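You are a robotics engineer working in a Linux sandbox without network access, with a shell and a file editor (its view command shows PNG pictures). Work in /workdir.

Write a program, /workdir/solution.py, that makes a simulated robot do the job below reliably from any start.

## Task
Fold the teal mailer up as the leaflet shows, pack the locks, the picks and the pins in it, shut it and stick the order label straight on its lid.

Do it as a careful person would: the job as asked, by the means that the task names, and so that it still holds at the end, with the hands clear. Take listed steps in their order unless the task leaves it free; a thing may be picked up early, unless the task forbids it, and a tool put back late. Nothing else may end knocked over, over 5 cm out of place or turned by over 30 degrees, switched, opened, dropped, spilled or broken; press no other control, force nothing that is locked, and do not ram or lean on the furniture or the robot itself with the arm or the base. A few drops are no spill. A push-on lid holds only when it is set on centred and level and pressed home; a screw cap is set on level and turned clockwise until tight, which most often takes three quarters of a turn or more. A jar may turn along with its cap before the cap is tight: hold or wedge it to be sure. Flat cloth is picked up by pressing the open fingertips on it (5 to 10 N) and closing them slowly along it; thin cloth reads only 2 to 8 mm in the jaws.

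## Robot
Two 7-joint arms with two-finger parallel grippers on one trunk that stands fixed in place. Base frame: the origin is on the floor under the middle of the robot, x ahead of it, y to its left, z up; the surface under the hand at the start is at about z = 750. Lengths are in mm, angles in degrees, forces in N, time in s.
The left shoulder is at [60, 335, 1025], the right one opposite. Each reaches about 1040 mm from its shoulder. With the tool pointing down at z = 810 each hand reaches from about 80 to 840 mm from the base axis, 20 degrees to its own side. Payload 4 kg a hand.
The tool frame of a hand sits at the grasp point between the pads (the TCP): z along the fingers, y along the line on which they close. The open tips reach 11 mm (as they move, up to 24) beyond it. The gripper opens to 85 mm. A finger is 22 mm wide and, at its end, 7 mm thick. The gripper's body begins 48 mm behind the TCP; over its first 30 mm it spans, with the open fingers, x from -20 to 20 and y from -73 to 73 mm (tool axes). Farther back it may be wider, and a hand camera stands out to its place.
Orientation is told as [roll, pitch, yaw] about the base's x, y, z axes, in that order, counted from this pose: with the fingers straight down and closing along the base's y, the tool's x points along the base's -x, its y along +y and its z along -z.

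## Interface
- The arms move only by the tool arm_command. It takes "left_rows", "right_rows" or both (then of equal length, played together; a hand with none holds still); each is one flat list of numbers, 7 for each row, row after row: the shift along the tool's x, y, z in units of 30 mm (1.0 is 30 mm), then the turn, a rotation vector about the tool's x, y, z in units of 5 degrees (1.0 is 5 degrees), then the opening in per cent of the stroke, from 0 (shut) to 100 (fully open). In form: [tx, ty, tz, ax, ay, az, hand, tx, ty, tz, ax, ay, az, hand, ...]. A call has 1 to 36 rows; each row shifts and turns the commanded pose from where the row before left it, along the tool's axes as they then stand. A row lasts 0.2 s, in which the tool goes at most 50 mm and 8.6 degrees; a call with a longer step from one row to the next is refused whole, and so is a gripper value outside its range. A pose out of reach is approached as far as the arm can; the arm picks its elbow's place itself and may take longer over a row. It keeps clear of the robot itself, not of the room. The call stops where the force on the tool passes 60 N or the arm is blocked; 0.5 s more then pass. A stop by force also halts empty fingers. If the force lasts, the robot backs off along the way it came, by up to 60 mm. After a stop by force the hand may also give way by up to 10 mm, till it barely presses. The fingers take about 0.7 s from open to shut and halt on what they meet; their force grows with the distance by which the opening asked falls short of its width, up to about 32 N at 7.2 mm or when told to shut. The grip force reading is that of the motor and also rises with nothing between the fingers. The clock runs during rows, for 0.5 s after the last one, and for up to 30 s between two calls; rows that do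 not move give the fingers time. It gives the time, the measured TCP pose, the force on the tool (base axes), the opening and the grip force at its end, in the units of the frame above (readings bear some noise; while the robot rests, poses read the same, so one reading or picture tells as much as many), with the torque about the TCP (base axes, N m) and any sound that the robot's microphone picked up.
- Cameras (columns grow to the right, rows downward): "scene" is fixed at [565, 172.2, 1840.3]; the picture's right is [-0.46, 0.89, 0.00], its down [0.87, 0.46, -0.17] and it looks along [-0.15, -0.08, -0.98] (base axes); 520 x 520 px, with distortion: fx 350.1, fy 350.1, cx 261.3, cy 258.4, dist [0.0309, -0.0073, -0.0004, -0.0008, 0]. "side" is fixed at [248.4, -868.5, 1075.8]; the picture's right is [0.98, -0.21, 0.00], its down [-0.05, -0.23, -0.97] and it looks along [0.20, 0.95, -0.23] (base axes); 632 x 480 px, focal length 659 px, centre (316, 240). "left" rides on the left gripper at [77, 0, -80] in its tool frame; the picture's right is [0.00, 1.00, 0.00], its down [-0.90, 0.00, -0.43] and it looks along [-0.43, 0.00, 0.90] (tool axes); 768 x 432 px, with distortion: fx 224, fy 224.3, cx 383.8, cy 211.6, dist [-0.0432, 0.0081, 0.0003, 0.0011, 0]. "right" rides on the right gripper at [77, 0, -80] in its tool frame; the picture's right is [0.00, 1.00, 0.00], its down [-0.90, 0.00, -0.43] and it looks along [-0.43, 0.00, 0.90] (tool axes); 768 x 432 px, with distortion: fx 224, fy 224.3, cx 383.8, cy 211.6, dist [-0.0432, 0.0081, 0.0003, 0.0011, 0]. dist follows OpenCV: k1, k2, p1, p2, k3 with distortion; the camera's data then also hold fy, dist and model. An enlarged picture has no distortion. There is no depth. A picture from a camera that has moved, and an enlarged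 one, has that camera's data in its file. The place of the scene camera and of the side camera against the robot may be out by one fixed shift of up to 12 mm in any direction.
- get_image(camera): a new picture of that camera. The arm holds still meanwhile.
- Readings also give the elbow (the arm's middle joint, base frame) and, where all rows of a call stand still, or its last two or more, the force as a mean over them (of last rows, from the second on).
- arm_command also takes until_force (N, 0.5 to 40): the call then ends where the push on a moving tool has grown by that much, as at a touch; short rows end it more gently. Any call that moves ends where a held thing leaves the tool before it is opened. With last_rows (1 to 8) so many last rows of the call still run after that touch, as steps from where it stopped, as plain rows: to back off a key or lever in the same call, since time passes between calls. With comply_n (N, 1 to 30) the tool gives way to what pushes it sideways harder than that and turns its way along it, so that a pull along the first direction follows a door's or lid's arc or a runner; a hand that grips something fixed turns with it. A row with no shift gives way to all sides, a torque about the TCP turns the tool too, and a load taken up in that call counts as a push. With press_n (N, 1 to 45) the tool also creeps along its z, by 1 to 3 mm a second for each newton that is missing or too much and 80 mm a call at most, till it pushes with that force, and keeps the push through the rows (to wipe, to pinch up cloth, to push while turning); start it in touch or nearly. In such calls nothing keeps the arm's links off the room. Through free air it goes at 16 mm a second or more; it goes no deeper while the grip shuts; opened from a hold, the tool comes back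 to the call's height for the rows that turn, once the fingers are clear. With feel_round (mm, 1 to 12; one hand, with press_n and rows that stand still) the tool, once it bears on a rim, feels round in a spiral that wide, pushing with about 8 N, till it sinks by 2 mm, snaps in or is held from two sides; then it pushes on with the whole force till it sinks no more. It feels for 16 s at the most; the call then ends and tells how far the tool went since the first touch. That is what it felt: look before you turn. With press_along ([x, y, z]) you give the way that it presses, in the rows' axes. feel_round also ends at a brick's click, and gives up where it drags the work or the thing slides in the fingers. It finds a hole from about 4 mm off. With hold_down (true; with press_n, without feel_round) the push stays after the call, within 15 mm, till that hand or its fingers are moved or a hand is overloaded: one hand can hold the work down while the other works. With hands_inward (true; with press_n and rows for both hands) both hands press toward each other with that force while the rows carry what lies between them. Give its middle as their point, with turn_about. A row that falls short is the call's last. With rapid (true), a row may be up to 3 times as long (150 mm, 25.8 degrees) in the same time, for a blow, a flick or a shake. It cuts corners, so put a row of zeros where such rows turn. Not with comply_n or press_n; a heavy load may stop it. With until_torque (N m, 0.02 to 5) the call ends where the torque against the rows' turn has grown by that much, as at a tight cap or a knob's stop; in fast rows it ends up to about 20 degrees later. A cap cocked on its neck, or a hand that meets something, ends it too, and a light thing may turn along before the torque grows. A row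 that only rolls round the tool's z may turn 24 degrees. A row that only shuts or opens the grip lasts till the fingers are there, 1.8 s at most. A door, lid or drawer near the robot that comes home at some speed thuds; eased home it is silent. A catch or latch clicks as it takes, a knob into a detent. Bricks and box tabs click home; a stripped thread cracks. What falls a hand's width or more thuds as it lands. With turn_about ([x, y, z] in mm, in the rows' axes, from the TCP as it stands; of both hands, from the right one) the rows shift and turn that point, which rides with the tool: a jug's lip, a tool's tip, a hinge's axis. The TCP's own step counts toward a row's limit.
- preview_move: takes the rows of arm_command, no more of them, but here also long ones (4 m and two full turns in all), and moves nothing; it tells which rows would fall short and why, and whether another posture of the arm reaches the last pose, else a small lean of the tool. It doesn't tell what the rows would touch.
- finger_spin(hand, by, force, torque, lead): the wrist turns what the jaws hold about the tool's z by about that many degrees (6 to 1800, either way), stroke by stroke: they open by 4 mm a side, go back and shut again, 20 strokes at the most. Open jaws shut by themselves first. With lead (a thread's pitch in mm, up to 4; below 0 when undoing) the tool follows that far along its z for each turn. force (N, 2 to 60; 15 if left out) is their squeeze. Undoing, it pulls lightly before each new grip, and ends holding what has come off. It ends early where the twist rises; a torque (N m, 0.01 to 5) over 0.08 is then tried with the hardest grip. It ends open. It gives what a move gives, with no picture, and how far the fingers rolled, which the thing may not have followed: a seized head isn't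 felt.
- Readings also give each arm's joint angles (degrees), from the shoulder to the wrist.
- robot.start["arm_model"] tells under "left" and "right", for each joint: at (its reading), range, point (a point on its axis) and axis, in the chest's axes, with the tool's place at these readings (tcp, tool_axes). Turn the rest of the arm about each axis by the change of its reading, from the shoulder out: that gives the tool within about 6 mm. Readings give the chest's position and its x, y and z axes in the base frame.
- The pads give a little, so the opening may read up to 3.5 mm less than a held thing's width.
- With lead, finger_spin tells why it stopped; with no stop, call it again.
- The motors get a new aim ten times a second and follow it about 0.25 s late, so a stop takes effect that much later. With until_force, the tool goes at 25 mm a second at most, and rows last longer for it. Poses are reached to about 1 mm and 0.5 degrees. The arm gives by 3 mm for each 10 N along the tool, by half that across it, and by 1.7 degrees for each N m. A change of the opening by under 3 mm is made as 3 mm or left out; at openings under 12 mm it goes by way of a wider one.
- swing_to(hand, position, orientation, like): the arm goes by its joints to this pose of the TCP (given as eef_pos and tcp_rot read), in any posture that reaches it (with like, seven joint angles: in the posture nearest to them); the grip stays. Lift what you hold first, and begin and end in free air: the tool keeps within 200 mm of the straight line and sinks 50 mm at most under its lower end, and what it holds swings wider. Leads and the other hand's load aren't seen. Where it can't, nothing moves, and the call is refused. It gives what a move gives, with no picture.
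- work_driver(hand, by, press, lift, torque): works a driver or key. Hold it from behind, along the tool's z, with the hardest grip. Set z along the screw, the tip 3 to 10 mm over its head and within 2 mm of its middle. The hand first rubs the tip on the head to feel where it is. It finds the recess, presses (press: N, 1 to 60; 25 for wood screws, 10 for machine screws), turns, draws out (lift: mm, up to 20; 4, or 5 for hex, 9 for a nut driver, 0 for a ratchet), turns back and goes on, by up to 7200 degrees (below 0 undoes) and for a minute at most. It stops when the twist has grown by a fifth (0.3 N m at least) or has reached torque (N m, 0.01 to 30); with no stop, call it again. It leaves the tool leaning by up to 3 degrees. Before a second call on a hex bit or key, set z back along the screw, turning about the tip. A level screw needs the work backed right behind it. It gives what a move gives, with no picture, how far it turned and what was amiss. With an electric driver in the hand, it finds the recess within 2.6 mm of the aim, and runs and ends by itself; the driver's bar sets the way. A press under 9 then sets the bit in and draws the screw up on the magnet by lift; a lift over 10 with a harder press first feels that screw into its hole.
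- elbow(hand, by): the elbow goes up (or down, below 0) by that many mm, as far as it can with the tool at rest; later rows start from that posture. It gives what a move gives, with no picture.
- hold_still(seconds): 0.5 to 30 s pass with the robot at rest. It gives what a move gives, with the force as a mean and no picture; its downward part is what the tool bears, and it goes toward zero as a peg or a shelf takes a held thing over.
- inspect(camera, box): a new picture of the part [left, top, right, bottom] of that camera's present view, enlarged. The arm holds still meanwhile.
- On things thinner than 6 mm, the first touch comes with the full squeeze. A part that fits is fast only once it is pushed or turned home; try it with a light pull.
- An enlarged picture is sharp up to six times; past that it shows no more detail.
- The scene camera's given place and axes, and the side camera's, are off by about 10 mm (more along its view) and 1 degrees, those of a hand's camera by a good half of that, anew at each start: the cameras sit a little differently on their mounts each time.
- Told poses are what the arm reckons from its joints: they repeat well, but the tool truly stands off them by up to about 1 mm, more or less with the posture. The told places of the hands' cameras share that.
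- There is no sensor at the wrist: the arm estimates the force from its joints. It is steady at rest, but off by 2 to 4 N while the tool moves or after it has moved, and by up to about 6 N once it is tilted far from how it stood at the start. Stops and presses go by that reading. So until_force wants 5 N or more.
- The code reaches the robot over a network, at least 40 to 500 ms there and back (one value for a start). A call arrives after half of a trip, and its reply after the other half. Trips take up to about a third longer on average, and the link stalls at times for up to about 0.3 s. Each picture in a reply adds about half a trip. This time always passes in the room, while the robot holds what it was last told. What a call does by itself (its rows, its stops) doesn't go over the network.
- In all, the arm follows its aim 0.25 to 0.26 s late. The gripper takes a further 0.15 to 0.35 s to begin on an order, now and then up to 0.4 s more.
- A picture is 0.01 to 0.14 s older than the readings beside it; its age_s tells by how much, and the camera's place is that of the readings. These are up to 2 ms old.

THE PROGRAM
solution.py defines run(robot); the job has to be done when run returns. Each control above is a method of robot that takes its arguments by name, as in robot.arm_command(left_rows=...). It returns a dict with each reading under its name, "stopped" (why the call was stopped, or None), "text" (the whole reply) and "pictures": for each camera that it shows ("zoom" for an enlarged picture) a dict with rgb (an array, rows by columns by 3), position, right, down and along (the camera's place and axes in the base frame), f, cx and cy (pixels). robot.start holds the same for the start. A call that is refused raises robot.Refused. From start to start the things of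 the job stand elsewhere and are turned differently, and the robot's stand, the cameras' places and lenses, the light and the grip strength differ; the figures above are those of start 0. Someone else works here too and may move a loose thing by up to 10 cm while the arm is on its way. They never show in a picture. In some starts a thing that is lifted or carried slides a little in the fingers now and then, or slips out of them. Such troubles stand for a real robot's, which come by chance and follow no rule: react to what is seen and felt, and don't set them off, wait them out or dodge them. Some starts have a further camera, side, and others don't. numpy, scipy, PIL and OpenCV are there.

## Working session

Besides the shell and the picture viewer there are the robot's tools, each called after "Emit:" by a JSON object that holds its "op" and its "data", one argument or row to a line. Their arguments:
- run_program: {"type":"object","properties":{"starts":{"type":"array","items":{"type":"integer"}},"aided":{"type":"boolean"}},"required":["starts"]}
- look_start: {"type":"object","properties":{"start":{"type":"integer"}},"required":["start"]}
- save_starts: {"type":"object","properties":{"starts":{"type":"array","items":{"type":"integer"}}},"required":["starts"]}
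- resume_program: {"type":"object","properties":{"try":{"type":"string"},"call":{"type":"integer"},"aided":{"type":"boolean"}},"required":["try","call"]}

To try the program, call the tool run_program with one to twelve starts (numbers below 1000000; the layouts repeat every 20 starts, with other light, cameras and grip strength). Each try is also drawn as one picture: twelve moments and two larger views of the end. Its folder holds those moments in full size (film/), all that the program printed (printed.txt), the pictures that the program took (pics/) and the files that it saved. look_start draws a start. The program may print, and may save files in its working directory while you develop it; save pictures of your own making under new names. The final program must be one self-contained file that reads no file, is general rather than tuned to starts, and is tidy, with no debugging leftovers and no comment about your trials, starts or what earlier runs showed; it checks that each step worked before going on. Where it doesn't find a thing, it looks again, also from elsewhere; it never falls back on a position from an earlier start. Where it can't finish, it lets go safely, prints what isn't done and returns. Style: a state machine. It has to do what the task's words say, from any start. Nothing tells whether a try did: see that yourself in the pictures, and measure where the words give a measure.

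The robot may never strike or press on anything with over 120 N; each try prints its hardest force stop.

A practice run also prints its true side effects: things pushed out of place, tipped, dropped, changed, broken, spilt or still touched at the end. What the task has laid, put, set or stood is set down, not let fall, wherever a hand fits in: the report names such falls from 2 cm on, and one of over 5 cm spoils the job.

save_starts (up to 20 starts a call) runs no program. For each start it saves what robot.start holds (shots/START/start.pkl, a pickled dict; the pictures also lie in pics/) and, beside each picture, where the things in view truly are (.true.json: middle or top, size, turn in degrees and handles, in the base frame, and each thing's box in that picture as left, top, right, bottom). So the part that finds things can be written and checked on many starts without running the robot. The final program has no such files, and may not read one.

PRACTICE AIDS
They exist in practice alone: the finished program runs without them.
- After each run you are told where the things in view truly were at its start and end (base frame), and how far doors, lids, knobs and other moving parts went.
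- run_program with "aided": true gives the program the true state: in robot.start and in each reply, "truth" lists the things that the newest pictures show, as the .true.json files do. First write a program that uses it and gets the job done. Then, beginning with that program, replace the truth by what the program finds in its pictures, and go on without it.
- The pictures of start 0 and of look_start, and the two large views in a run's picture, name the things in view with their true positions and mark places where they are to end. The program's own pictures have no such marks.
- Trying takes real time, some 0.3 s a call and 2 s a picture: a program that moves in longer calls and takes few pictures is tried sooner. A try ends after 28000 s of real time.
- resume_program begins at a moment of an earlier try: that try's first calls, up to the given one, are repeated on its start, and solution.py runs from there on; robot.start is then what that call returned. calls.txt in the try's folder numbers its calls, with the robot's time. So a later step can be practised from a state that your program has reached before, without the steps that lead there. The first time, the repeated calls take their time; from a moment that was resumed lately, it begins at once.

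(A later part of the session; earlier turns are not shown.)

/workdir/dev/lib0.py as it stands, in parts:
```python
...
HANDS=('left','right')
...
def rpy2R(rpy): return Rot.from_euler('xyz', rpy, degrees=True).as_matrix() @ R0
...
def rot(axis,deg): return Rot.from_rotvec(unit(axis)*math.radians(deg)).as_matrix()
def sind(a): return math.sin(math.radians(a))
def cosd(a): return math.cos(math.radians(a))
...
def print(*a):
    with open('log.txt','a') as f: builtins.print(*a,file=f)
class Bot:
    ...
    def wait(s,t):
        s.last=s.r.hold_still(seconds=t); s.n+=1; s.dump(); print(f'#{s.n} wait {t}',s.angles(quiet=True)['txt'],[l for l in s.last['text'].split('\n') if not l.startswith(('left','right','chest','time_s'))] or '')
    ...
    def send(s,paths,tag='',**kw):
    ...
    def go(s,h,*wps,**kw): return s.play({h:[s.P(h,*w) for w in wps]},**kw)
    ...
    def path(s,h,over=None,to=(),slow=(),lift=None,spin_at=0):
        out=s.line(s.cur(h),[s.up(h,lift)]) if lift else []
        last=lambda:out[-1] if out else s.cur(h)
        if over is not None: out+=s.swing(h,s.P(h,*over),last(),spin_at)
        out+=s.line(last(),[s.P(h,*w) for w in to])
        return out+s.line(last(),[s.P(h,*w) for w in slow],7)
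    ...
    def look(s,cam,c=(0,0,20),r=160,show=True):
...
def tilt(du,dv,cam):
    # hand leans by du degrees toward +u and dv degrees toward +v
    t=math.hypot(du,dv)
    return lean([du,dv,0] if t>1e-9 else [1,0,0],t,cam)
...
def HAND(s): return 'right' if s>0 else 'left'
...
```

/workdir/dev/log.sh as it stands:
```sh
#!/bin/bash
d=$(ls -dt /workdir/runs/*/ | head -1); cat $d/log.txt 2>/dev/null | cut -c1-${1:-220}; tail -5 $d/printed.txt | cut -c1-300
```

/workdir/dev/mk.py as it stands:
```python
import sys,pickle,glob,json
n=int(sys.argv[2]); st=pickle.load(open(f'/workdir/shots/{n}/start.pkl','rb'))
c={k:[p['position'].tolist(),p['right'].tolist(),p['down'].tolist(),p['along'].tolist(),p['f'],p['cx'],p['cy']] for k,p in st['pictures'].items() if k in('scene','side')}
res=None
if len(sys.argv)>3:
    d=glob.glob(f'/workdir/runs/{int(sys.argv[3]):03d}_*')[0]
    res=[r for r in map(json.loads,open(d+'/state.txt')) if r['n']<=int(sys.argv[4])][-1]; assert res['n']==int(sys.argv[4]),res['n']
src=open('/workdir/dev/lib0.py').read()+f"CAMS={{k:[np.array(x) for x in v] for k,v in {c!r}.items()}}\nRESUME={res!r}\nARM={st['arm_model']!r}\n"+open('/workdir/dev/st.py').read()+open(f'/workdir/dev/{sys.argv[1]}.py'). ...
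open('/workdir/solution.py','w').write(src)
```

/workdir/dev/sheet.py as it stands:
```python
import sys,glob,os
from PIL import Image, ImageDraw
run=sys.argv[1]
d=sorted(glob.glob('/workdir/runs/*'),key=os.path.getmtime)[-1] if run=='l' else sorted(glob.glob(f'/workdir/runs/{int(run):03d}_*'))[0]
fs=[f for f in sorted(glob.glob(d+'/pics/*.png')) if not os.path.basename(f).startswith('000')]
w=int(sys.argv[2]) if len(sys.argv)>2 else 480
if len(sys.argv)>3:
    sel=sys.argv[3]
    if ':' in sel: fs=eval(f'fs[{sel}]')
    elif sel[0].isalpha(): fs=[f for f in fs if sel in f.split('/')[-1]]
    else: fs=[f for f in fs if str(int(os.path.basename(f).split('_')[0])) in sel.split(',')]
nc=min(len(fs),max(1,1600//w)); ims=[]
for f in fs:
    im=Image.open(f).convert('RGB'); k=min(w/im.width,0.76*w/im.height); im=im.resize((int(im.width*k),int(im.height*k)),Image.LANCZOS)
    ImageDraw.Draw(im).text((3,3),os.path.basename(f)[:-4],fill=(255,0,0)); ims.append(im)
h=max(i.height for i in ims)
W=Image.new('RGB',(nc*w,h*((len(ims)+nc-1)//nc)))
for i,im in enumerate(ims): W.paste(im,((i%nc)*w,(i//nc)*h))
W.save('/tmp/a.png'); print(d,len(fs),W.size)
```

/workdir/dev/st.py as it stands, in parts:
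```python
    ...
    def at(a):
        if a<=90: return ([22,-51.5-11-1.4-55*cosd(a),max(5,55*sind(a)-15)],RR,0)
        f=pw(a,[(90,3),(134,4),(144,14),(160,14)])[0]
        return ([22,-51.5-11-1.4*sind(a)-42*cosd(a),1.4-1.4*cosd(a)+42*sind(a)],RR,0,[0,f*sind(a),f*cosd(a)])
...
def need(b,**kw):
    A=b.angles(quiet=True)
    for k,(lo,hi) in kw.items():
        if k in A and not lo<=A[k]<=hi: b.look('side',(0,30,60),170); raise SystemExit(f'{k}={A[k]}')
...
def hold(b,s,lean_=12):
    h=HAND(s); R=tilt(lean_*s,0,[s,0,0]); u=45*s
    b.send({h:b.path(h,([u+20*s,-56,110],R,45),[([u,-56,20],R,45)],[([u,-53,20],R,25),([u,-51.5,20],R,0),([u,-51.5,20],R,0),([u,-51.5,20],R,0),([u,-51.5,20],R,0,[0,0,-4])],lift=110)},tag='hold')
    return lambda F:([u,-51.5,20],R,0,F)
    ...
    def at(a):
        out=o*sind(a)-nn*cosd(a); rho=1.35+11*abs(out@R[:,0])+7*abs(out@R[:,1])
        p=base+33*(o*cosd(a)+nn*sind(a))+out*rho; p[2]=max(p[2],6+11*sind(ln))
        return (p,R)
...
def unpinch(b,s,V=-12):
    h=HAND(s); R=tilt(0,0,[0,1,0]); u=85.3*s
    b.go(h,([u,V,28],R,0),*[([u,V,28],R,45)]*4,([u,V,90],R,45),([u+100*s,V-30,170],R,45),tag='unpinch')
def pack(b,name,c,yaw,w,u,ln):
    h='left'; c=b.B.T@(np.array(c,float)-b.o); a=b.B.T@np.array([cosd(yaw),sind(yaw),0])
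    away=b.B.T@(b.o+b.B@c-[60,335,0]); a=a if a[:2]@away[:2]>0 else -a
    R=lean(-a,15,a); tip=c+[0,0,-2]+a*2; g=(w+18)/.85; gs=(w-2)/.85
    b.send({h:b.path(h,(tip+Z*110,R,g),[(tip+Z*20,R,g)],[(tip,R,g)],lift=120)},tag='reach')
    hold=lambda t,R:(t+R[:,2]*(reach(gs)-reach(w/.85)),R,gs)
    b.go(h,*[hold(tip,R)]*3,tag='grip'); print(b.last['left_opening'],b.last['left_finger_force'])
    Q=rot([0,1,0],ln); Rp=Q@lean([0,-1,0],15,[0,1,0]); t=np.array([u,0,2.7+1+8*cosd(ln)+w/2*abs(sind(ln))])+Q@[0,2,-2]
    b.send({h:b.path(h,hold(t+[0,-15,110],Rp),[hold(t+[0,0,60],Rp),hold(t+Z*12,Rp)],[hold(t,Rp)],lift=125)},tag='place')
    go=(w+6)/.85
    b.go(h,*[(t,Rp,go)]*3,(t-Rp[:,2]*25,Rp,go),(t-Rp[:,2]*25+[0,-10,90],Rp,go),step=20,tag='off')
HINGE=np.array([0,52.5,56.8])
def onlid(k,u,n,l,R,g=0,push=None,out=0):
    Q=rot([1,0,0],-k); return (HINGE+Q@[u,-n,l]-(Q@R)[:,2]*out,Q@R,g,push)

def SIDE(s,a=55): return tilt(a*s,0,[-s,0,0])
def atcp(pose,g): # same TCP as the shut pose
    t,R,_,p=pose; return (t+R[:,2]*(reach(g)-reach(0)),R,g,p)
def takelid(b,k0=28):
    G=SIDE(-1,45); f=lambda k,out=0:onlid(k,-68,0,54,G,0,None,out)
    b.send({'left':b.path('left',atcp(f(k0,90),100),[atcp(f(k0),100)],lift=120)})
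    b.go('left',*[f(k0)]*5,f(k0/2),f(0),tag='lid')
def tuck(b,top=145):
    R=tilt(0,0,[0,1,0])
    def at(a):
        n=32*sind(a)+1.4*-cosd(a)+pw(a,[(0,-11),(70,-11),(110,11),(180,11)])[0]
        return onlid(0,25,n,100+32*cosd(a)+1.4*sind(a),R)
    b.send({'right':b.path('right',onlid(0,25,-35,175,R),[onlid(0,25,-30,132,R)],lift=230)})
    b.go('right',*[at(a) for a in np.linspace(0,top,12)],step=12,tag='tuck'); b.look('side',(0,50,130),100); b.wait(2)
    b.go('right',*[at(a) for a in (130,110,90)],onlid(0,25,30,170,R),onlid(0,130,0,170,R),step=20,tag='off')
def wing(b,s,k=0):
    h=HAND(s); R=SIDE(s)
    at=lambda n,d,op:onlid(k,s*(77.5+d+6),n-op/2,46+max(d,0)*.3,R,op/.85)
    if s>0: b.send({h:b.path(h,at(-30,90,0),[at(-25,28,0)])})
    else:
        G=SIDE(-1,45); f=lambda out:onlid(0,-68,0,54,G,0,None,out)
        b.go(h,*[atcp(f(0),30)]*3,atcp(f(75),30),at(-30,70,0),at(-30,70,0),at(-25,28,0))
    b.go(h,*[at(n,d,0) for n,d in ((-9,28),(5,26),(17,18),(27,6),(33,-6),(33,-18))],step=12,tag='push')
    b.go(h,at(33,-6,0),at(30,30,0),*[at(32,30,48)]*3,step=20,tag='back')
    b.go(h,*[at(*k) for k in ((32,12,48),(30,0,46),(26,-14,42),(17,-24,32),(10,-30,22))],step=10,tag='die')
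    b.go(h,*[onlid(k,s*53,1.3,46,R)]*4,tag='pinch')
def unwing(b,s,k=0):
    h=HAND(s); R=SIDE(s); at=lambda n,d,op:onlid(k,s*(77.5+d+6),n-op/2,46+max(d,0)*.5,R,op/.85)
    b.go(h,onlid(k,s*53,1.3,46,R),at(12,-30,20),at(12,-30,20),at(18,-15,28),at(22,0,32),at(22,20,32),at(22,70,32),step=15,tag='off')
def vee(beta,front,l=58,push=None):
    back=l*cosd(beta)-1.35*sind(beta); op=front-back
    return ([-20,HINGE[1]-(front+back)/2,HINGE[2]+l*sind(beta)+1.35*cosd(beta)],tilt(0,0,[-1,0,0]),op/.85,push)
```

```bash
cd /workdir; dev/log.sh; python3 dev/sheet.py l 520
```

```text
#142 lean r[53 30 98] F(-1 -2 3) op6.8 | Llid_wing=98 Rback_ear=89 Rinner=91 Rlid_wing=172 Router=90 Rwall_top=88 back=91 box(-1,4,1) -2deg front=89 lid=25 tuck_flap=81
#143  l[-20 -7 108] | Lwall_top=92 front=90
#144  l[-20 -13 110] F(1 3 2) | box(-1,3,1) -2deg lid=26
#145 off r[153 10 125] | Linner=87 Louter=90 Rlid_wing=103 box(0,1,1) -0deg lid=24
#147  l[-20 -32 93] F(2 1 4) op77.6 | box(-1,-1,1) -0deg lid=48
#148    lid=47
#149  l[-20 -16 94] d3 F(1 -2 8) op44.5 | Lback_ear=89 box(-0,-7,2) -0deg lid=45 tuck_flap=116
#150    back=90
#151  l[-20 -22 81] d3 F(-0 1 7) op46.4 | Lback_ear=90 back=91 box(-0,-6,1) -0deg lid=58
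#152    Lfront_ear=89
#153  l[-20 -32 61] d9 F(4 4 17) op63.2 | box(-1,-8,1) -0deg front=89 lid=80 tuck_flap=98
#154    Rlid_wing=105
#155  l[-21 -36 138] | Rlid_wing=103 box(-1,-15,1) -0deg lid=36 tuck_flap=81
#156 wait 3  
/workdir/runs/041_start0 6 (1560, 788)
```

View /tmp/a.png

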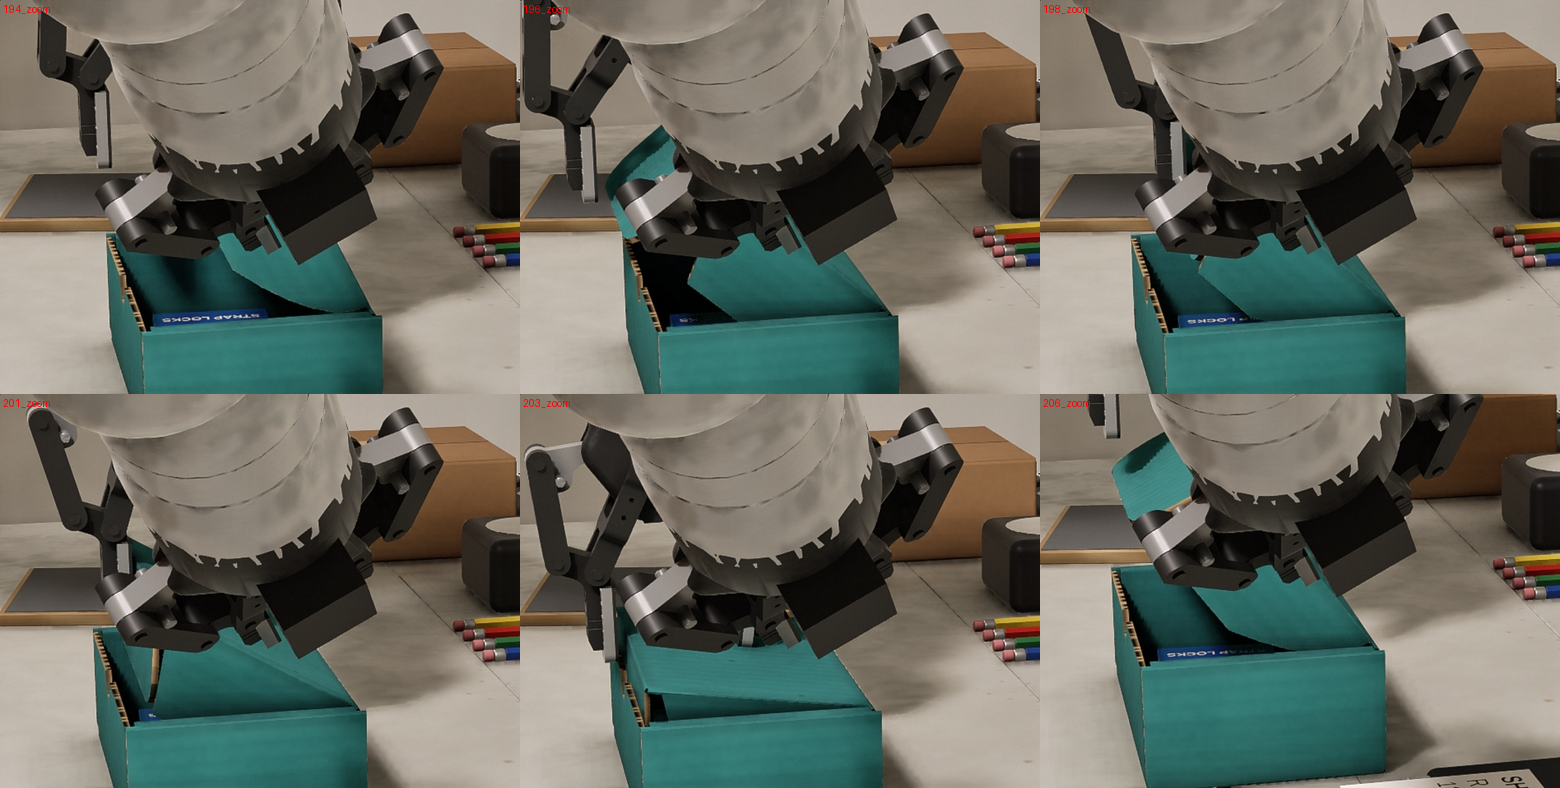

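```bash
cd /workdir; python3 - <<'EOF'
s=open('dev/st.py').read()
s=s.replace("def pack(b,name,c,yaw,w,u,ln):","def pack(b,name,c,yaw,w,u,ln,slide=0):")
s=s.replace("t=np.array([u,0,2.7+1+","t=np.array([u+np.sign(u)*(w/2*(cosd(ln)-1)-8*abs(sind(ln))),4,2.7+1+")
s=s.replace("hold(t+[0,-15,110],Rp),[hold(t+[0,0,60],Rp),hold(t+Z*12,Rp)],[hold(t,Rp)],lift=125)","hold(t+[-slide,-20,110],Rp),[hold(t+[-slide,-8,60],Rp),hold(t+[-slide,0,20],Rp)],[hold(t+[-slide,0,1],Rp),hold(t,Rp)],lift=125)")
s=s.replace("go=(w+6)/.85","go=(w+4)/.85")
s=s.replace("b.go(h,*[onlid(k,s*53,1.3,46,R)]*4,tag='pinch')","b.go(h,*[onlid(k,s*53,1.3,46,R) if s>0 else at(13,-30,15)]*4,tag='pinch')")
s=s.replace("b.go(h,onlid(k,s*53,1.3,46,R),at(12,-30,20)","b.go(h,at(12,-30,20)").replace("at(22,70,32),step=15","at(22,70,32),at(0,130,32),step=15")
s+='''
def shut(b):
    R=SIDE(1)
    b.go('right',*[onlid(k,53,1.3,46,R) for k in (-10,-20,-28)],tag='lean')
    t,Q,g,_=vee(62,104); t=np.array(t)+[0,6,0]; g=100
    b.send({'left':b.path('left',(t+Z*90,Q,g),[(t,Q,g)],lift=200)})
    b.go('left',vee(62,106),vee(62,106)); 
    unwing(b,1,-28)
    b.go('left',vee(55,112),vee(45,118),vee(32,126),step=8)
    b.go('left',vee(32,110),vee(32,99),vee(32,92),vee(32,92),step=8)
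    b.go('left',vee(26,94),vee(17,98),step=4); b.look('side',(0,0,60),120)
    b.go('left',vee(14,128),vee(8,130),vee(0,130),step=6); b.look('side',(0,0,60),120)
    b.go('left',vee(0,130,push=[0,0,-15]),step=2)
    b.go('left',vee(0,130,push=[0,0,-30]),step=2); b.look('side',(0,0,60),120)
    t,Q,g,_=vee(0,130); b.go('left',(np.array(t)+Z*80,Q,g)); b.wait(3); b.look('side',(0,0,60),120)
'''
open('dev/st.py','w').write(s)
EOF
cat > dev/e7.py <<'EOF'
def run(robot):
    b=Bot(robot)
    unpinch(b,1)
    pack(b,'picks',[333,484,767],-97,38,41,-18)
    pack(b,'locks',[470,456,767],-99,36,-5,0,5)
    pack(b,'pins',[401,470,767],-106,32,-45,21,11)
    b.look('left')
    takelid(b); need(b,lid=(-8,8))
    tuck(b); need(b,tuck_flap=(60,110))
    wing(b,1); need(b,Rlid_wing=(140,190))
    wing(b,-1); b.wait(2)
    unwing(b,-1); shut(b)
EOF
python3 dev/mk.py e7 0 37 107
```

```text
(no output)
```

Emit:
{"op": "resume_program", "data": {
  "try": "037_start0",
  "call": 107,
  "aided": true
}}

```text
start 0: the program ran to its end; ended at 420 s after 49 calls; force stops 0; side effects: order box flap is still touched; picture: runs/042_start0/film.png
truly, at the start (base frame, mm): teal mailer middle [387.0, 94.0, 751.0], turned -90.0 degrees; locks middle [470.0, 456.0, 767.0], turned -99.0 degrees; teal mailer inside top [391.0, 94.0, 753.0], turned -90.0 degrees; picks middle [333.0, 484.0, 767.0], turned -97.0 degrees; pins middle [401.0, 470.0, 767.0], turned -106.0 degrees; order label middle [396.0, -253.0, 825.0], turned -89.0 degrees; goods board middle [401.0, 470.0, 754.0], turned -102.0 degrees; teal mailer right outer wall middle [387.0, -22.0, 751.0], turned to -0.0 degrees (shut 90.0, open 0.0); parcel middle [592.0, 620.0, 785.0], turned -90.0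 degrees; teal mailer right front ear middle [310.0, -13.0, 751.0], turned to -0.0 degrees (shut 90.0, open 0.0); teal mailer right wall top middle [387.0, -53.0, 751.0], turned to -0.0 degrees (shut 90.0, open 0.0); teal mailer front wall middle [308.0, 94.0, 751.0], turned to 0.0 degrees (shut 90.0, open 0.0); teal mailer right back ear middle [465.0, -13.0, 751.0], turned to 0.0 degrees (shut 90.0, open 0.0); teal mailer back wall middle [466.0, 94.0, 751.0], turned to -0.0 degrees (shut 90.0, open 0.0); teal mailer right inner wall middle [387.0, -83.0, 751.0], turned to -0.0 degrees (shut 90.0, open 0.0); label cassette middle [620.0, 420.0, 774.0], turned -90.0 degrees
truly, at the end (base frame, mm): teal mailer middle [353.0, 96.0, 751.0], turned -90.0 degrees; locks middle [355.0, 82.0, 761.0], turned -174.0 degrees; teal mailer inside top [357.0, 96.0, 753.0], turned -90.0 degrees; picks middle [353.0, 44.0, 761.0], turned -175.0 degrees; pins middle [353.0, 139.0, 761.0], turned -179.0 degrees; order label middle [396.0, -253.0, 825.0], turned -89.0 degrees; teal mailer tuck flap middle [315.0, 96.0, 865.0], turned to 79.8 degrees (shut 90.0, open 0.0); teal mailer lid middle [369.0, 97.0, 842.0], turned to 42.9 degrees (shut 90.0, open 0.0); teal mailer left lid wing middle [354.0, 173.0, 829.0], turned to 92.6 degrees (shut 90.0, open 0.0); teal mailer left wall top middle [353.0, 182.0, 806.0], turned to 91.9 degrees (shut 90.0, open 0.0); teal mailer front wall middle [302.0, 96.0, 779.0], turned to 90.7 degrees (shut 90.0, open 0.0); teal mailer right lid wing middle [355.0, 24.0, 829.0], turned to 103.4 degrees (shut 90.0, open 0.0); teal mailer left inner wall middle [353.0, 178.0, 780.0], turned to 87.4 degrees (shut 90.0, open 0.0); teal mailer back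 wall middle [404.0, 97.0, 779.0], turned to 91.0 degrees (shut 90.0, open 0.0); teal mailer left outer wall middle [353.0, 185.0, 779.0], turned to 89.5 degrees (shut 90.0, open 0.0); teal mailer right wall top middle [354.0, 11.0, 807.0], turned to 88.1 degrees (shut 90.0, open 0.0)
truly, parts that move: teal mailer right outer wall turns from 90 (shut) to 0 (open) degrees: -0 at the start, -0 to 89.5 on the way, 89.5 at the end; teal mailer right front ear turns from 90 (shut) to 0 (open) degrees: -0 at the start, -0 to 89.4 on the way, 89.4 at the end; teal mailer right wall top turns from 90 (shut) to 0 (open) degrees: -0 at the start, -0 to 89.4 on the way, 88.1 at the end; teal mailer front wall turns from 90 (shut) to 0 (open) degrees: 0 at the start, 0 to 91.4 on the way, 90.7 at the end; teal mailer right back ear turns from 90 (shut) to 0 (open) degrees: 0 at the start, 0 to 89.4 on the way, 89.4 at the end; teal mailer back wall turns from 90 (shut) to 0 (open) degrees: -0 at the start, -0 to 91.4 on the way, 91 at the end; teal mailer right inner wall turns from 90 (shut) to 0 (open) degrees: -0 at the start, -0 to 91.2 on the way, 91.2 at the end; teal mailer left wall top turns from 90 (shut) to 0 (open) degrees: 91.9 at the start, 91.9 to 91.9 on the way, 91.9 at the end
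```

```bash
cd /workdir; dev/log.sh | grep -v -e reach -e grip; python3 dev/sheet.py l 520
```

```text
#108 unpinch r[185 -42 170] | Lback_ear=89 Lfront_ear=89 Linner=87 Louter=90 Lwall_top=92 back=89 box(0,0,1) -0deg front=89 lid=-28
38.0 17.6
#111 place l[38 6 14] op38.0 | 
#112 off l[31 -11 128] | 
36.0 4.3
#115 place l[-6 6 14] d4 F(-2 -1 13) op36.0 | 
#116 off l[-4 -11 124] | 
31.7 12.3
#119 place l[-42 6 14] op31.7 | 
#120 off l[-32 -11 127] | 
#122  l[-77 82 112] F(-0 0 3) | 
#123 lid l[-68 52 110] F(-1 2 4) op2.9 | back=90 box(-1,1,2) -0deg lid=0
#124  r[24 83 189] | lid=-1
#125 tuck r[24 20 134] d3 F(1 -2 5) | Llid_wing=1 box(-1,0,2) -1deg tuck_flap=140
#126    box(-1,0,2) -0deg
#127 wait 2 Llid_wing=0 
#128 off r[129 53 227] | tuck_flap=80
#129  r[111 78 111] | 
#130 push r[65 19 104] | Llid_wing=1 Rlid_wing=124 box(-2,0,2) -1deg
#131 back r[113 45 112] | Llid_wing=0 Rlid_wing=62 box(0,1,2) -0deg
#132 die r[53 53 103] | Rlid_wing=160 box(-1,3,2) 1deg
#133 pinch r[52 51 103] op6.8 | Rlid_wing=172 box(0,2,2) -0deg
#134  l[-111 76 111] F(1 2 4) | back=91 box(-2,3,2) -1deg lid=-2
#135 push l[-65 18 102] F(-2 1 3) | Llid_wing=121 box(0,3,2) -0deg
#136 back l[-113 44 112] | Llid_wing=61 box(-2,3,2) -1deg
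#137 die l[-54 53 103] F(-1 1 3) | Llid_wing=152 box(-3,4,2) -3deg lid=-3
#138 pinch l[-54 47 103] F(-1 5 3) | Llid_wing=161 box(-1,-1,2) -0deg lid=-2
#139 wait 2 box(-1,0,2) -0deg 
#140 off l[-214 68 168] F(2 -0 3) | Llid_wing=93 box(-2,3,2) -1deg
#141 lean r[52 30 98] F(-3 -2 3) op6.8 | box(-1,3,2) -2deg lid=25
#142  l[-20 -7 108] F(2 1 3) | box(-1,4,1) -2deg front=90 lid=26
#143  l[-20 -13 109] F(-0 4 3) | box(-1,2,1) -1deg
#144 off r[214 16 162] F(-1 -3 -0) | Rlid_wing=103 box(-1,-1,1) 1deg lid=23
#145  l[-20 -35 89] F(3 3 3) | box(-1,-5,1) 2deg lid=51
#146  l[-20 -18 91] F(0 1 8) op50.8 | box(-1,-10,1) 1deg lid=41 tuck_flap=116
#147  l[-20 -24 82] d7 F(0 -4 18) op48.1 | back=90 box(-1,-10,2) 1deg lid=56
#148    lid=57
#149  l[-20 -40 62] d4 F(-2 3 12) op73.6 | Lback_ear=90 back=91 box(-1,-12,1) 2deg lid=80 tuck_flap=75
#151  l[-20 -39 57] d7 F(1 4 16) op75.6 | box(-1,-20,1) 1deg tuck_flap=76
#152  l[-20 -38 55] d13 F(2 8 25) op77.2 | Lfront_ear=90 front=91 tuck_flap=79
#153    lid=81
time_s: 415.3
left_eef_pos: [336.3, 115.2, 871.1]
left_tcp_rot: [-0.4, 0.3, -90.0]
left_wrist_force: [-0.1, -0.8, 0.6]
left_wrist_torque: [0.25, 0.41, 0.1]
left_opening: 71.6
left_finger_force: 0.0
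left_joint angles: [57.2, 21.3, 25.3, 119.4, -13.4, 42.5, -113.4]
left_elbow: [149.0, 201.8, 1416.0]
right_eef_pos: [390.0, -139.8, 924.2]
right_tcp_rot: [42.7, 46.3, -56.2]
right_wrist_force: [-2.7, 1.0, 0.0]
right_wrist_torque: [0.06, -0.01, -0.33]
right_opening: 31.7
right_finger_force: 0.0
right_joint angles: [-61.4, 60.8, -76.2, 140.2, 1.4, -0.4, 111.1]
right_elbow: [225.0, -655.0, 1235.9]
left joints allow a turn about the tool's z of: [360.0, -120.0]
chest position: [-0.0, -0.1, 1025.0]
chest axes: [[1.0, 0.0, 0.0001], [0.0, 1.0, 0.0], [-0.0001, 0.0, 1.0]]
stopped in row 3 (left hand): the held thing left the tool; the commanded pose is now the measured one
#154  l[-22 -45 105] d33 STOP stopped in row 3 (left hand): the held thing left the tool; the commanded pose is now the measured o | Lfront_ear=89 box(-3,-28,1) -0deg lid=43 tuck_flap=80
#155 wait 3  
/workdir/runs/042_start0 6 (1560, 788)
```

View /tmp/a.png

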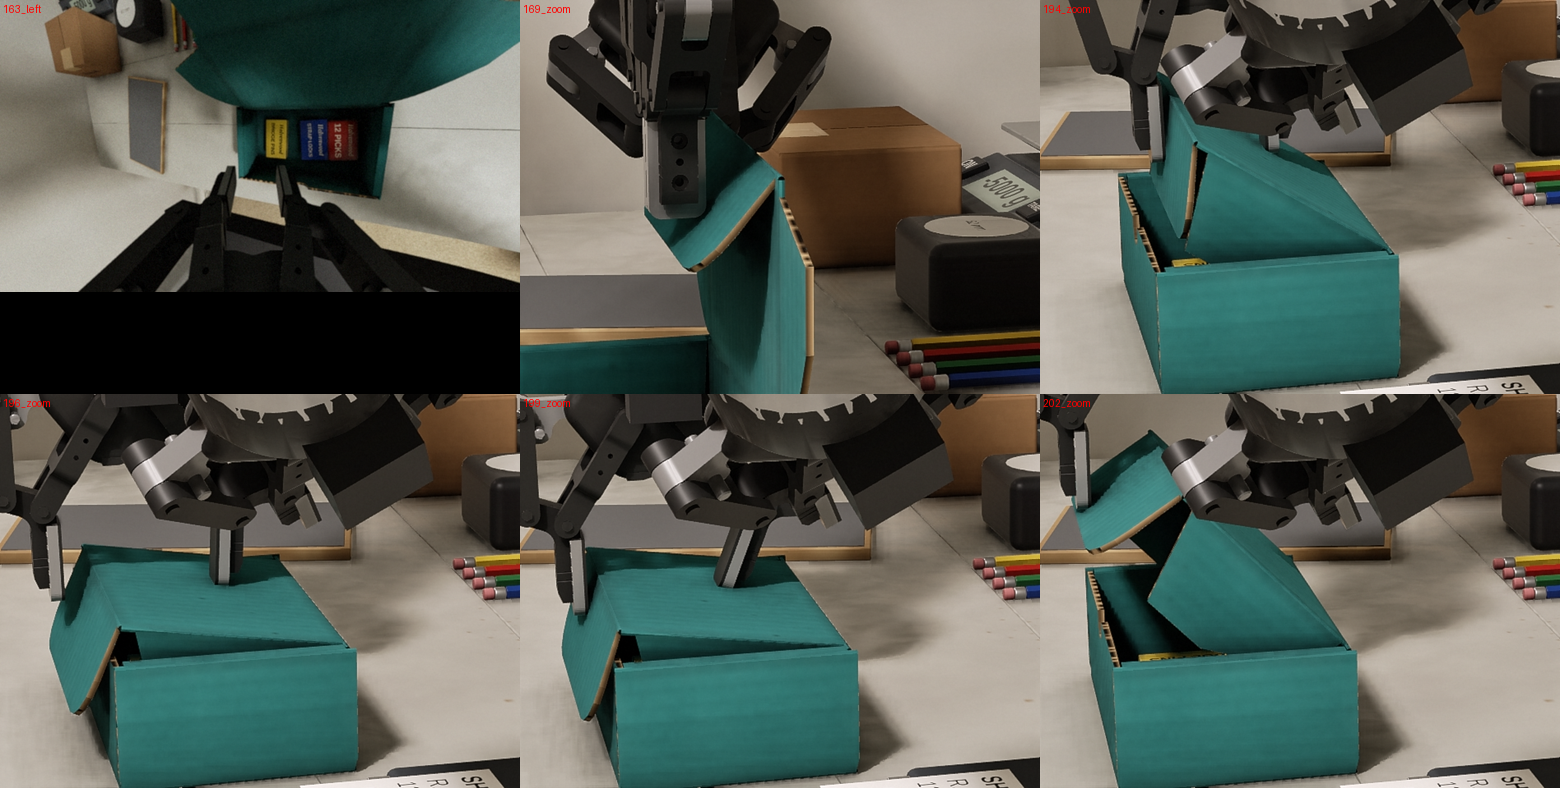

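```bash
cd /workdir; python3 - <<'EOF'
s=open('dev/st.py').read()
s=s.replace("go=(w+4)/.85","go=(w+6)/.85")
s=s[:s.index('def wing(b,s')]
s+='''
def wing(b,s,k=0):
    h=HAND(s); R=SIDE(s)
    at=lambda n,d,op:onlid(k,s*(77.5+d+6),n-op/2,46+max(d,0)*.3,R,op/.85)
    if s>0: b.send({h:b.path(h,at(-30,90,0),[at(-25,28,0)])})
    else:
        G=SIDE(-1,45); f=lambda out:onlid(0,-68,0,54,G,0,None,out)
        b.go(h,*[atcp(f(0),60)]*4,atcp(f(75),60),tag='let'); b.go(h,at(-45,70,0),at(-45,70,0),at(-45,70,0),at(-45,28,0))
    b.go(h,*[at(n,d,0) for n,d in ((-9,28),(8,28),(22,20))],step=12,tag='push')
    b.go(h,*[at(n,d,0) for n,d in ((32,8),(32,-4),(28,-14))],step=12,tag='push')
    b.go(h,at(28,-4,0),at(28,36,0),*[at(30,36,54)]*3,step=20,tag='back')
    b.go(h,*[at(*k) for k in ((30,12,50),(29,0,44),(26,-14,36),(19,-24,26),(14,-30,16.5),(14,-30,16.5))],step=10,tag='die')
    b.wait(2.5)
    b.go(h,at(18,-26,24),at(22,-15,32),at(24,0,38),at(24,20,40),at(24,70,40),at(0,130,40),step=15,tag='off')
def steady(b):
    R=tilt(0,-35,[0,1,0]); t=np.array([85.3,-22,38.])
    b.send({'right':b.path('right',atcp((t-R[:,2]*75,R,0,None),40),[atcp((t,R,0,None),40)],lift=150)})
    b.go('right',*[(t,R,0)]*4,tag='steady')
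    return lambda:b.go('right',*[atcp((t,R,0,None),40)]*3,atcp((t-R[:,2]*75,R,0,None),40),(t-R[:,2]*75+[110,0,50],R,40),tag='leave')
def fork(A,ln,op,push=None):
    c=A+np.array([cosd(ln),-sind(ln)])*op/2
    return ([-15,HINGE[1]-c[0],HINGE[2]+c[1]],tilt(0,-ln,[-1,0,0]),op/.85,push)
def lidpt(beta,l=75): return np.array([l*cosd(beta)-1.35*sind(beta),l*sind(beta)+1.35*cosd(beta)])
def vee(beta,th,d=24):
    A=lidpt(beta); a=beta-th; Bp=np.array([100*cosd(beta)+d*cosd(a)-1.35*sind(a),100*sind(beta)+d*sind(a)+1.35*cosd(a)])
    return fork(A,math.degrees(math.atan2(A[1]-Bp[1],Bp[0]-A[0])),np.linalg.norm(Bp-A))
def shut(b,leave):
    b.send({'left':b.path('left',fork(np.array([-35,150]),0,85),[fork(np.array([-35,72]),0,85)],lift=210)})
    b.go('left',*[fork(lidpt(k),0,85) for k in (105,95,85,75,65)],step=10,tag='65')
    leave()
    b.go('left',*[fork(lidpt(k),0,85) for k in (55,45,35)],step=10,tag='35')
    b.go('left',fork(lidpt(35),2,60),fork(lidpt(35),2,48),vee(35,80),vee(35,97),vee(35,114),vee(35,114),step=5,tag='tuck'); b.look('side',(0,0,60),120)
    b.go('left',vee(28,114),vee(19,112),step=5,tag='in'); b.look('side',(0,0,60),120)
    b.go('left',fork(lidpt(17),18,36),fork(lidpt(17),16,48),fork(lidpt(14),16,64),fork(lidpt(7),22,64),fork(lidpt(0),25,64),step=6,tag='0'); b.look('side',(0,0,60),120)
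    b.go('left',fork(lidpt(0),25,64,[0,0,-15]),step=2)
    b.go('left',fork(lidpt(0),25,64,[0,0,-30]),step=2); b.look('side',(0,0,60),120)
    b.go('left',fork(lidpt(0)+[0,80],25,85)); b.wait(3); b.look('side',(0,0,60),120)
'''
open('dev/st.py','w').write(s)
EOF
cat > dev/e7.py <<'EOF'
def run(robot):
    b=Bot(robot)
    unpinch(b,1)
    pack(b,'picks',[333,484,767],-97,38,46,-18)
    pack(b,'locks',[470,456,767],-99,36,-47,18)
    pack(b,'pins',[401,470,767],-106,32,-1,0)
    b.look('left')
    takelid(b); need(b,lid=(-8,8))
    tuck(b); need(b,tuck_flap=(60,110))
    wing(b,1); need(b,Rlid_wing=(75,110))
    leave=steady(b)
    wing(b,-1); need(b,Llid_wing=(75,110))
    shut(b,leave)
EOF
python3 dev/mk.py e7 0 37 107
```

```text
(no output)
```

Emit:
{"op": "resume_program", "data": {
  "try": "037_start0",
  "call": 107,
  "aided": true
}}

```text
start 0: the program ran to its end; ended at 439 s after 54 calls; force stops 0; side effects: none; picture: runs/043_start0/film.png
truly, at the start (base frame, mm): teal mailer middle [387.0, 94.0, 751.0], turned -90.0 degrees; locks middle [470.0, 456.0, 767.0], turned -99.0 degrees; teal mailer inside top [391.0, 94.0, 753.0], turned -90.0 degrees; picks middle [333.0, 484.0, 767.0], turned -97.0 degrees; pins middle [401.0, 470.0, 767.0], turned -106.0 degrees; order label middle [396.0, -253.0, 825.0], turned -89.0 degrees; goods board middle [401.0, 470.0, 754.0], turned -102.0 degrees; teal mailer right outer wall middle [387.0, -22.0, 751.0], turned to -0.0 degrees (shut 90.0, open 0.0); parcel middle [592.0, 620.0, 785.0], turned -90.0 degrees; teal mailer right front ear middle [310.0, -13.0, 751.0], turned to -0.0 degrees (shut 90.0, open 0.0); teal mailer right wall top middle [387.0, -53.0, 751.0],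 turned to -0.0 degrees (shut 90.0, open 0.0); teal mailer front wall middle [308.0, 94.0, 751.0], turned to 0.0 degrees (shut 90.0, open 0.0); teal mailer right back ear middle [465.0, -13.0, 751.0], turned to 0.0 degrees (shut 90.0, open 0.0); teal mailer back wall middle [466.0, 94.0, 751.0], turned to -0.0 degrees (shut 90.0, open 0.0); teal mailer right inner wall middle [387.0, -83.0, 751.0], turned to -0.0 degrees (shut 90.0, open 0.0); label cassette middle [620.0, 420.0, 774.0], turned -90.0 degrees
truly, at the end (base frame, mm): teal mailer middle [327.0, 48.0, 751.0], turned -75.0 degrees; locks middle [318.0, 95.0, 761.0], turned -165.0 degrees; teal mailer inside top [330.0, 50.0, 753.0], turned -75.0 degrees; picks middle [340.0, -2.0, 761.0], turned -165.0 degrees; pins middle [328.0, 47.0, 761.0], turned -164.0 degrees; order label middle [396.0, -253.0, 825.0], turned -89.0 degrees; teal mailer tuck flap middle [369.0, 60.0, 912.0], turned to 82.4 degrees (shut 90.0, open 0.0); teal mailer right lid wing middle [385.0, -16.0, 860.0], turned to 87.1 degrees (shut 90.0, open 0.0); teal mailer right wall top middle [349.0, -34.0, 807.0], turned to 88.1 degrees (shut 90.0, open 0.0); teal mailer left lid wing middle [357.0, 157.0, 856.0], turned to 1.6 degrees (shut 90.0, open 0.0); teal mailer front wall middle [277.0, 35.0, 779.0], turned to 89.5 degrees (shut 90.0, open 0.0); teal mailer lid middle [383.0, 64.0, 856.0], turned to -11.0 degrees (shut 90.0, open 0.0); teal mailer right front ear middle [321.0, -41.0, 778.0], turned to 89.4 degrees (shut 90.0, open 0.0); teal mailer right inner wall middle [348.0, -30.0, 780.0], turned to 91.2 degrees (shut 90.0, open 0.0); teal mailer right outer wall middle [350.0, -37.0, 779.0], turned to 89.5 degrees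 (shut 90.0, open 0.0); teal mailer right back ear middle [377.0, -26.0, 777.0], turned to 89.4 degrees (shut 90.0, open 0.0)
truly, parts that move: teal mailer right outer wall turns from 90 (shut) to 0 (open) degrees: -0 at the start, -0 to 89.5 on the way, 89.5 at the end; teal mailer right front ear turns from 90 (shut) to 0 (open) degrees: -0 at the start, -0 to 89.4 on the way, 89.4 at the end; teal mailer right wall top turns from 90 (shut) to 0 (open) degrees: -0 at the start, -0 to 89.4 on the way, 88.1 at the end; teal mailer front wall turns from 90 (shut) to 0 (open) degrees: 0 at the start, 0 to 89.5 on the way, 89.5 at the end; teal mailer right back ear turns from 90 (shut) to 0 (open) degrees: 0 at the start, 0 to 89.4 on the way, 89.4 at the end; teal mailer back wall turns from 90 (shut) to 0 (open) degrees: -0 at the start, -0 to 91.4 on the way, 91.4 at the end; teal mailer right inner wall turns from 90 (shut) to 0 (open) degrees: -0 at the start, -0 to 91.2 on the way, 91.2 at the end; teal mailer left wall top turns from 90 (shut) to 0 (open) degrees: 91.9 at the start, 91.9 to 91.9 on the way, 91.9 at the end
```

```bash
cd /workdir; dev/log.sh | grep -v -e reach -e grip -e ^left_ -e ^right_ -e ^chest; python3 dev/sheet.py l 400
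```

```text
#108 unpinch r[186 -42 171] | Lback_ear=89 Lfront_ear=89 Linner=87 Louter=90 Lwall_top=92 back=89 box(0,0,1) -0deg front=89 lid=-28
38.0 17.9
#111 place l[43 6 14] op38.0 | 
#112 off l[36 -11 128] | 
36.0 4.6
#115 place l[-44 6 14] op36.0 | 
#116 off l[-37 -11 128] | 
31.7 12.2
#119 place l[-1 6 14] d5 F(2 -2 16) op31.7 | 
#120 off l[-1 -11 124] | box(-4,0,1) -1deg
#122  l[-77 82 112] F(1 -1 3) | 
#123 lid l[-68 52 111] op2.9 | back=90 box(-3,1,2) -0deg tilt 1 lid=-1
#124  r[24 83 190] | 
#125 tuck r[23 21 134] d4 F(0 -3 5) | Llid_wing=1 box(-3,0,2) -0deg tuck_flap=141
#127 wait 2 Llid_wing=0 
#128 off r[130 53 227] | box(-3,1,2) -0deg tilt 1 tuck_flap=81
#129  r[110 78 112] | box(-3,1,2) -0deg
#130 push r[104 32 109] F(0 2 3) | Llid_wing=2 Rlid_wing=38 box(-5,-3,2) -2deg
#131 push r[70 25 103] | Rlid_wing=114 box(-6,1,2) -1deg
#132 back r[119 50 114] | Llid_wing=0 Rlid_wing=57 box(-3,1,2) -0deg
#133 die r[53 47 103] | Rlid_wing=152 box(-4,2,2) -0deg
#134 wait 2.5 Rlid_wing=153 box(-3,2,2) -0deg 
#135 off r[213 73 142] | Rlid_wing=87 back=91 box(-3,2,2) -0deg tilt 1
time_s: 380.2
right joints allow a turn about the tool's z of: [0.0, -360.0]
#136  r[84 -66 101] d75 90deg | 
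time_s: 381.8
right joints allow a turn about the tool's z of: [0.0, -360.0]
#137 steady r[85 -65 100] d75 90deg | box(-3,2,2) -0deg
#138 let l[-123 52 166] | box(-3,1,1) -0deg lid=-16
#139  l[-111 97 111] | 
#140 push l[-103 30 109] F(3 1 2) | Llid_wing=2 box(-1,-23,1) 15deg lid=-14
#141 push l[-68 24 103] F(2 1 3) | box(35,-32,1) 16deg front=90 tuck_flap=80
#142 back l[-119 49 114] F(2 0 3) | lid=-16
#143 die l[-53 46 103] | box(37,-32,1) 16deg
#144 wait 2.5  
#145 off l[-213 72 142] F(2 2 3) | 
#146  l[-15 44 129] F(3 0 5) | lid=-18 tuck_flap=144
#147 65 l[-15 -21 125] | lid=-7 tuck_flap=82
time_s: 413.0
right joints allow a turn about the tool's z of: [0.0, -360.0]
#148 leave r[85 -65 100] d121 90deg | 
#149 35 l[-15 -51 101] F(0 2 4) | Lback_ear=90 box(38,-41,1) 19deg lid=8
#150 tuck l[-15 -22 98] F(4 2 5) op56.9 | box(45,-53,1) 15deg lid=1 tuck_flap=104
#152 in l[-13 -22 96] d24 9deg F(1 3 20) op56.9 | lid=4 tuck_flap=108
time_s: 422.2
left joints allow a turn about the tool's z of: [0.0, -10.0]
#154 0 l[-13 -24 101] d63 F(1 3 20) | 
time_s: 430.6
left joints allow a turn about the tool's z of: [0.0, -10.0]
#156  l[-15 -27 96] d63 F(0 2 7) op65.2 | Lback_ear=89 box(45,-54,1) 15deg tuck_flap=97
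time_s: 432.3
left joints allow a turn about the tool's z of: [0.0, -10.0]
#157  l[-15 -27 96] d69 F(0 2 8) op65.2 | 
time_s: 434.3
left joints allow a turn about the tool's z of: [350.0, -30.0]
#159  l[-16 -38 180] d64 F(-6 -1 -3) | lid=-11 tuck_flap=82
#160 wait 3  
/workdir/runs/043_start0 7 (1600, 606)
```

View /tmp/a.png

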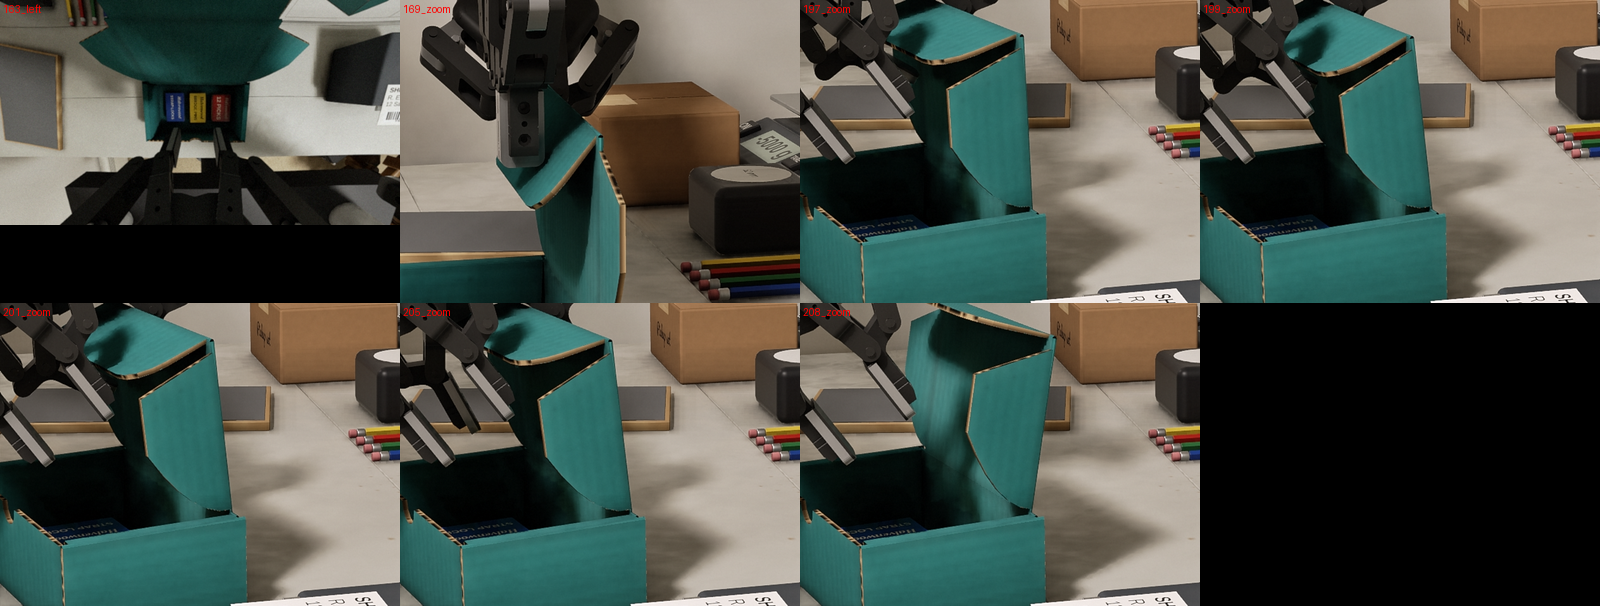

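```bash
cd /workdir; cat > dev/jl.py <<'EOF'
import json,sys,glob,numpy as np
exec(open('/workdir/dev/lib0.py').read().split('import builtins')[0])
def show(run,lo,hi):
    d=glob.glob(f'/workdir/runs/{run:03d}_*')[0]; prev={}
    for r in map(json.loads,open(d+'/state.txt')):
        if not lo<=r['n']<=hi: continue
        for h in HANDS:
            q=np.array(r['m'][h+'_joint angles'])
            if h in prev and np.abs(q-prev[h]).max()<25: continue
            prev[h]=q; R=rpy2R(r['m'][h+'_tcp_rot']); p=np.array(r['m'][h+'_eef_pos'])
            z=R[:,2]; ax=np.cross(z,[0,0,-1]); an=np.degrees(np.arccos(-z[2])); x=(rot(ax,an) if an>.01 else np.eye(3))@R[:,0]
            print(run,r['n'],h[0],p.round().astype(int),f'lean {an:.0f}@{np.degrees(np.arctan2(-z[1],-z[0])):.0f} cam {np.degrees(np.arctan2(x[1],x[0])):.0f}',q.round().astype(int))
show(27,0,9);show(28,10,28);show(29,29,68);show(31,69,97);show(43,108,137)
EOF
python3 dev/jl.py
```

```text
27 1 l [ 447  512 1086] lean 0@-180 cam 180 [   4   18   41   81  -12   85 -143]
27 1 r [ 375   30 1094] lean 0@-180 cam 180 [ 50  23   2  69  -1  88 132]
27 2 l [386 260 969] lean 40@90 cam 90 [-33  18 -15 117 -37  66 -49]
27 2 r [268  34 974] lean 1@-6 cam 180 [ 58  19  -1  97   0  64 120]
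27 3 l [380  81 778] lean 40@90 cam 90 [-25  58 -49 129 -78   0 -16]
27 3 r [263  71 774] lean 1@6 cam -180 [ 62  41  -1 105   0  35 117]
27 9 l [419 210 919] lean 40@90 cam 90 [-23  26 -14 118 -42  54 -50]
28 10 l [419 210 919] lean 40@90 cam 90 [-23  26 -14 118 -42  54 -50]
28 10 r [277  72 865] lean 1@5 cam 180 [ 59  32  -2  99   0  49 118]
28 11 l [597 197 774] lean 1@-154 cam 19 [  5  51 -17  83  18  48 -47]
28 11 r [383 102 778] lean 9@-88 cam -90 [ 78  53  48  96 -60  53 -94]
28 13 l [484 202 842] lean 20@91 cam 18 [-21  39 -36 108   3  36 -28]
28 15 l [526 185 799] lean 45@90 cam -90 [-45  75 -68 100  31  39  71]
28 22 l [496 180 850] lean 65@51 cam -67 [-30  82 -63  66   7  89  51]
28 25 r [463 -43 789] lean 40@-90 cam 90 [-24  65 -59 112  43  17  42]
29 29 l [497 180 850] lean 65@51 cam -67 [-30  82 -63  66   7  89  51]
29 29 r [410 -51 820] lean 40@-90 cam 90 [-26  57 -59 122  42  12  37]
29 30 r [293 -29 783] lean 20@-90 cam -90 [  22   36  -25  132  -29    2 -102]
29 35 r [332  46 795] lean 12@-89 cam -90 [  45   36   -5  112  -12   23 -128]
29 38 l [467 233 783] lean 40@90 cam -90 [-52  70 -64 111  33  35  72]
29 42 l [292 217 783] lean 20@89 cam 90 [-24  36 -34 145  -6   3 -89]
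29 47 l [358 317 774] lean 1@-90 cam -90 [-40  52 -64 132  73  49  12]
29 51 l [371 243 800] lean 0@-180 cam 0 [  7  28 -11 128  13  24 -28]
29 55 l [506 176 855] lean 60@55 cam -71 [-28  74 -52  69  -2  83  63]
29 56 l [436 178 882] lean 45@90 cam -90 [-51  56 -67 116   9  33  82]
29 58 l [485 179 862] lean 58@57 cam -72 [-32  70 -53  77  -1  77  65]
29 61 r [ 357 -129  774] lean 1@96 cam 90 [  7  42 -40 121  50  35   8]
29 65 r [372 -54 802] lean 0@-90 cam -0 [ 51  35  13 112 -14  35 -28]
31 82 l [486 178 862] lean 58@57 cam -72 [-32  70 -54  78  -1  77  65]
31 82 r [369   7 800] lean 0@90 cam 0 [ 62  40  22 104 -21  41 -28]
43 108 l [369 179 854] lean 0@-90 cam 0 [ 31  22   6 122  -4  37 -22]
43 108 r [339 -93 944] lean 0@-104 cam 0 [ 63  15  29 111  -9  56 -30]
43 109 l [332 481 784] lean 15@-97 cam 83 [  8  32  31 140 -22   6 -43]
43 111 l [381  56 785] lean 23@131 cam 2 [ 19  36 -24 133 -41 -13   4]
43 112 l [365  64 898] lean 23@131 cam 2 [ 52  13  17 130 -33  17  -8]
43 113 l [469 453 784] lean 15@-98 cam 81 [ 24  44  45 116 -33  28 -42]
43 115 l [381 130 785] lean 23@-131 cam -3 [ 64  38  19 120  25  29 -69]
43 117 l [400 467 785] lean 15@-106 cam 74 [ 12  34  31 130 -18  12 -43]
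43 119 l [380  94 787] lean 15@180 cam -0 [ 58  33  19 128   2  10 -45]
43 122 l [466 178 869] lean 52@65 cam -78 [-33  58 -45  91 -10  64  82]
43 123 l [433 178 878] lean 45@90 cam -90 [-48  50 -58 118  -9  32 100]
43 124 r [464  69 964] lean 0@-135 cam 0 [ 58  40  26  67 -17  77 -33]
43 129 r [459 -37 876] lean 55@-90 cam 90 [-32  61 -60 114 -17  18 100]
43 136 r [302   8 870] lean 35@-180 cam 90 [ 117   36   53  125 -165  -20 -175]
```

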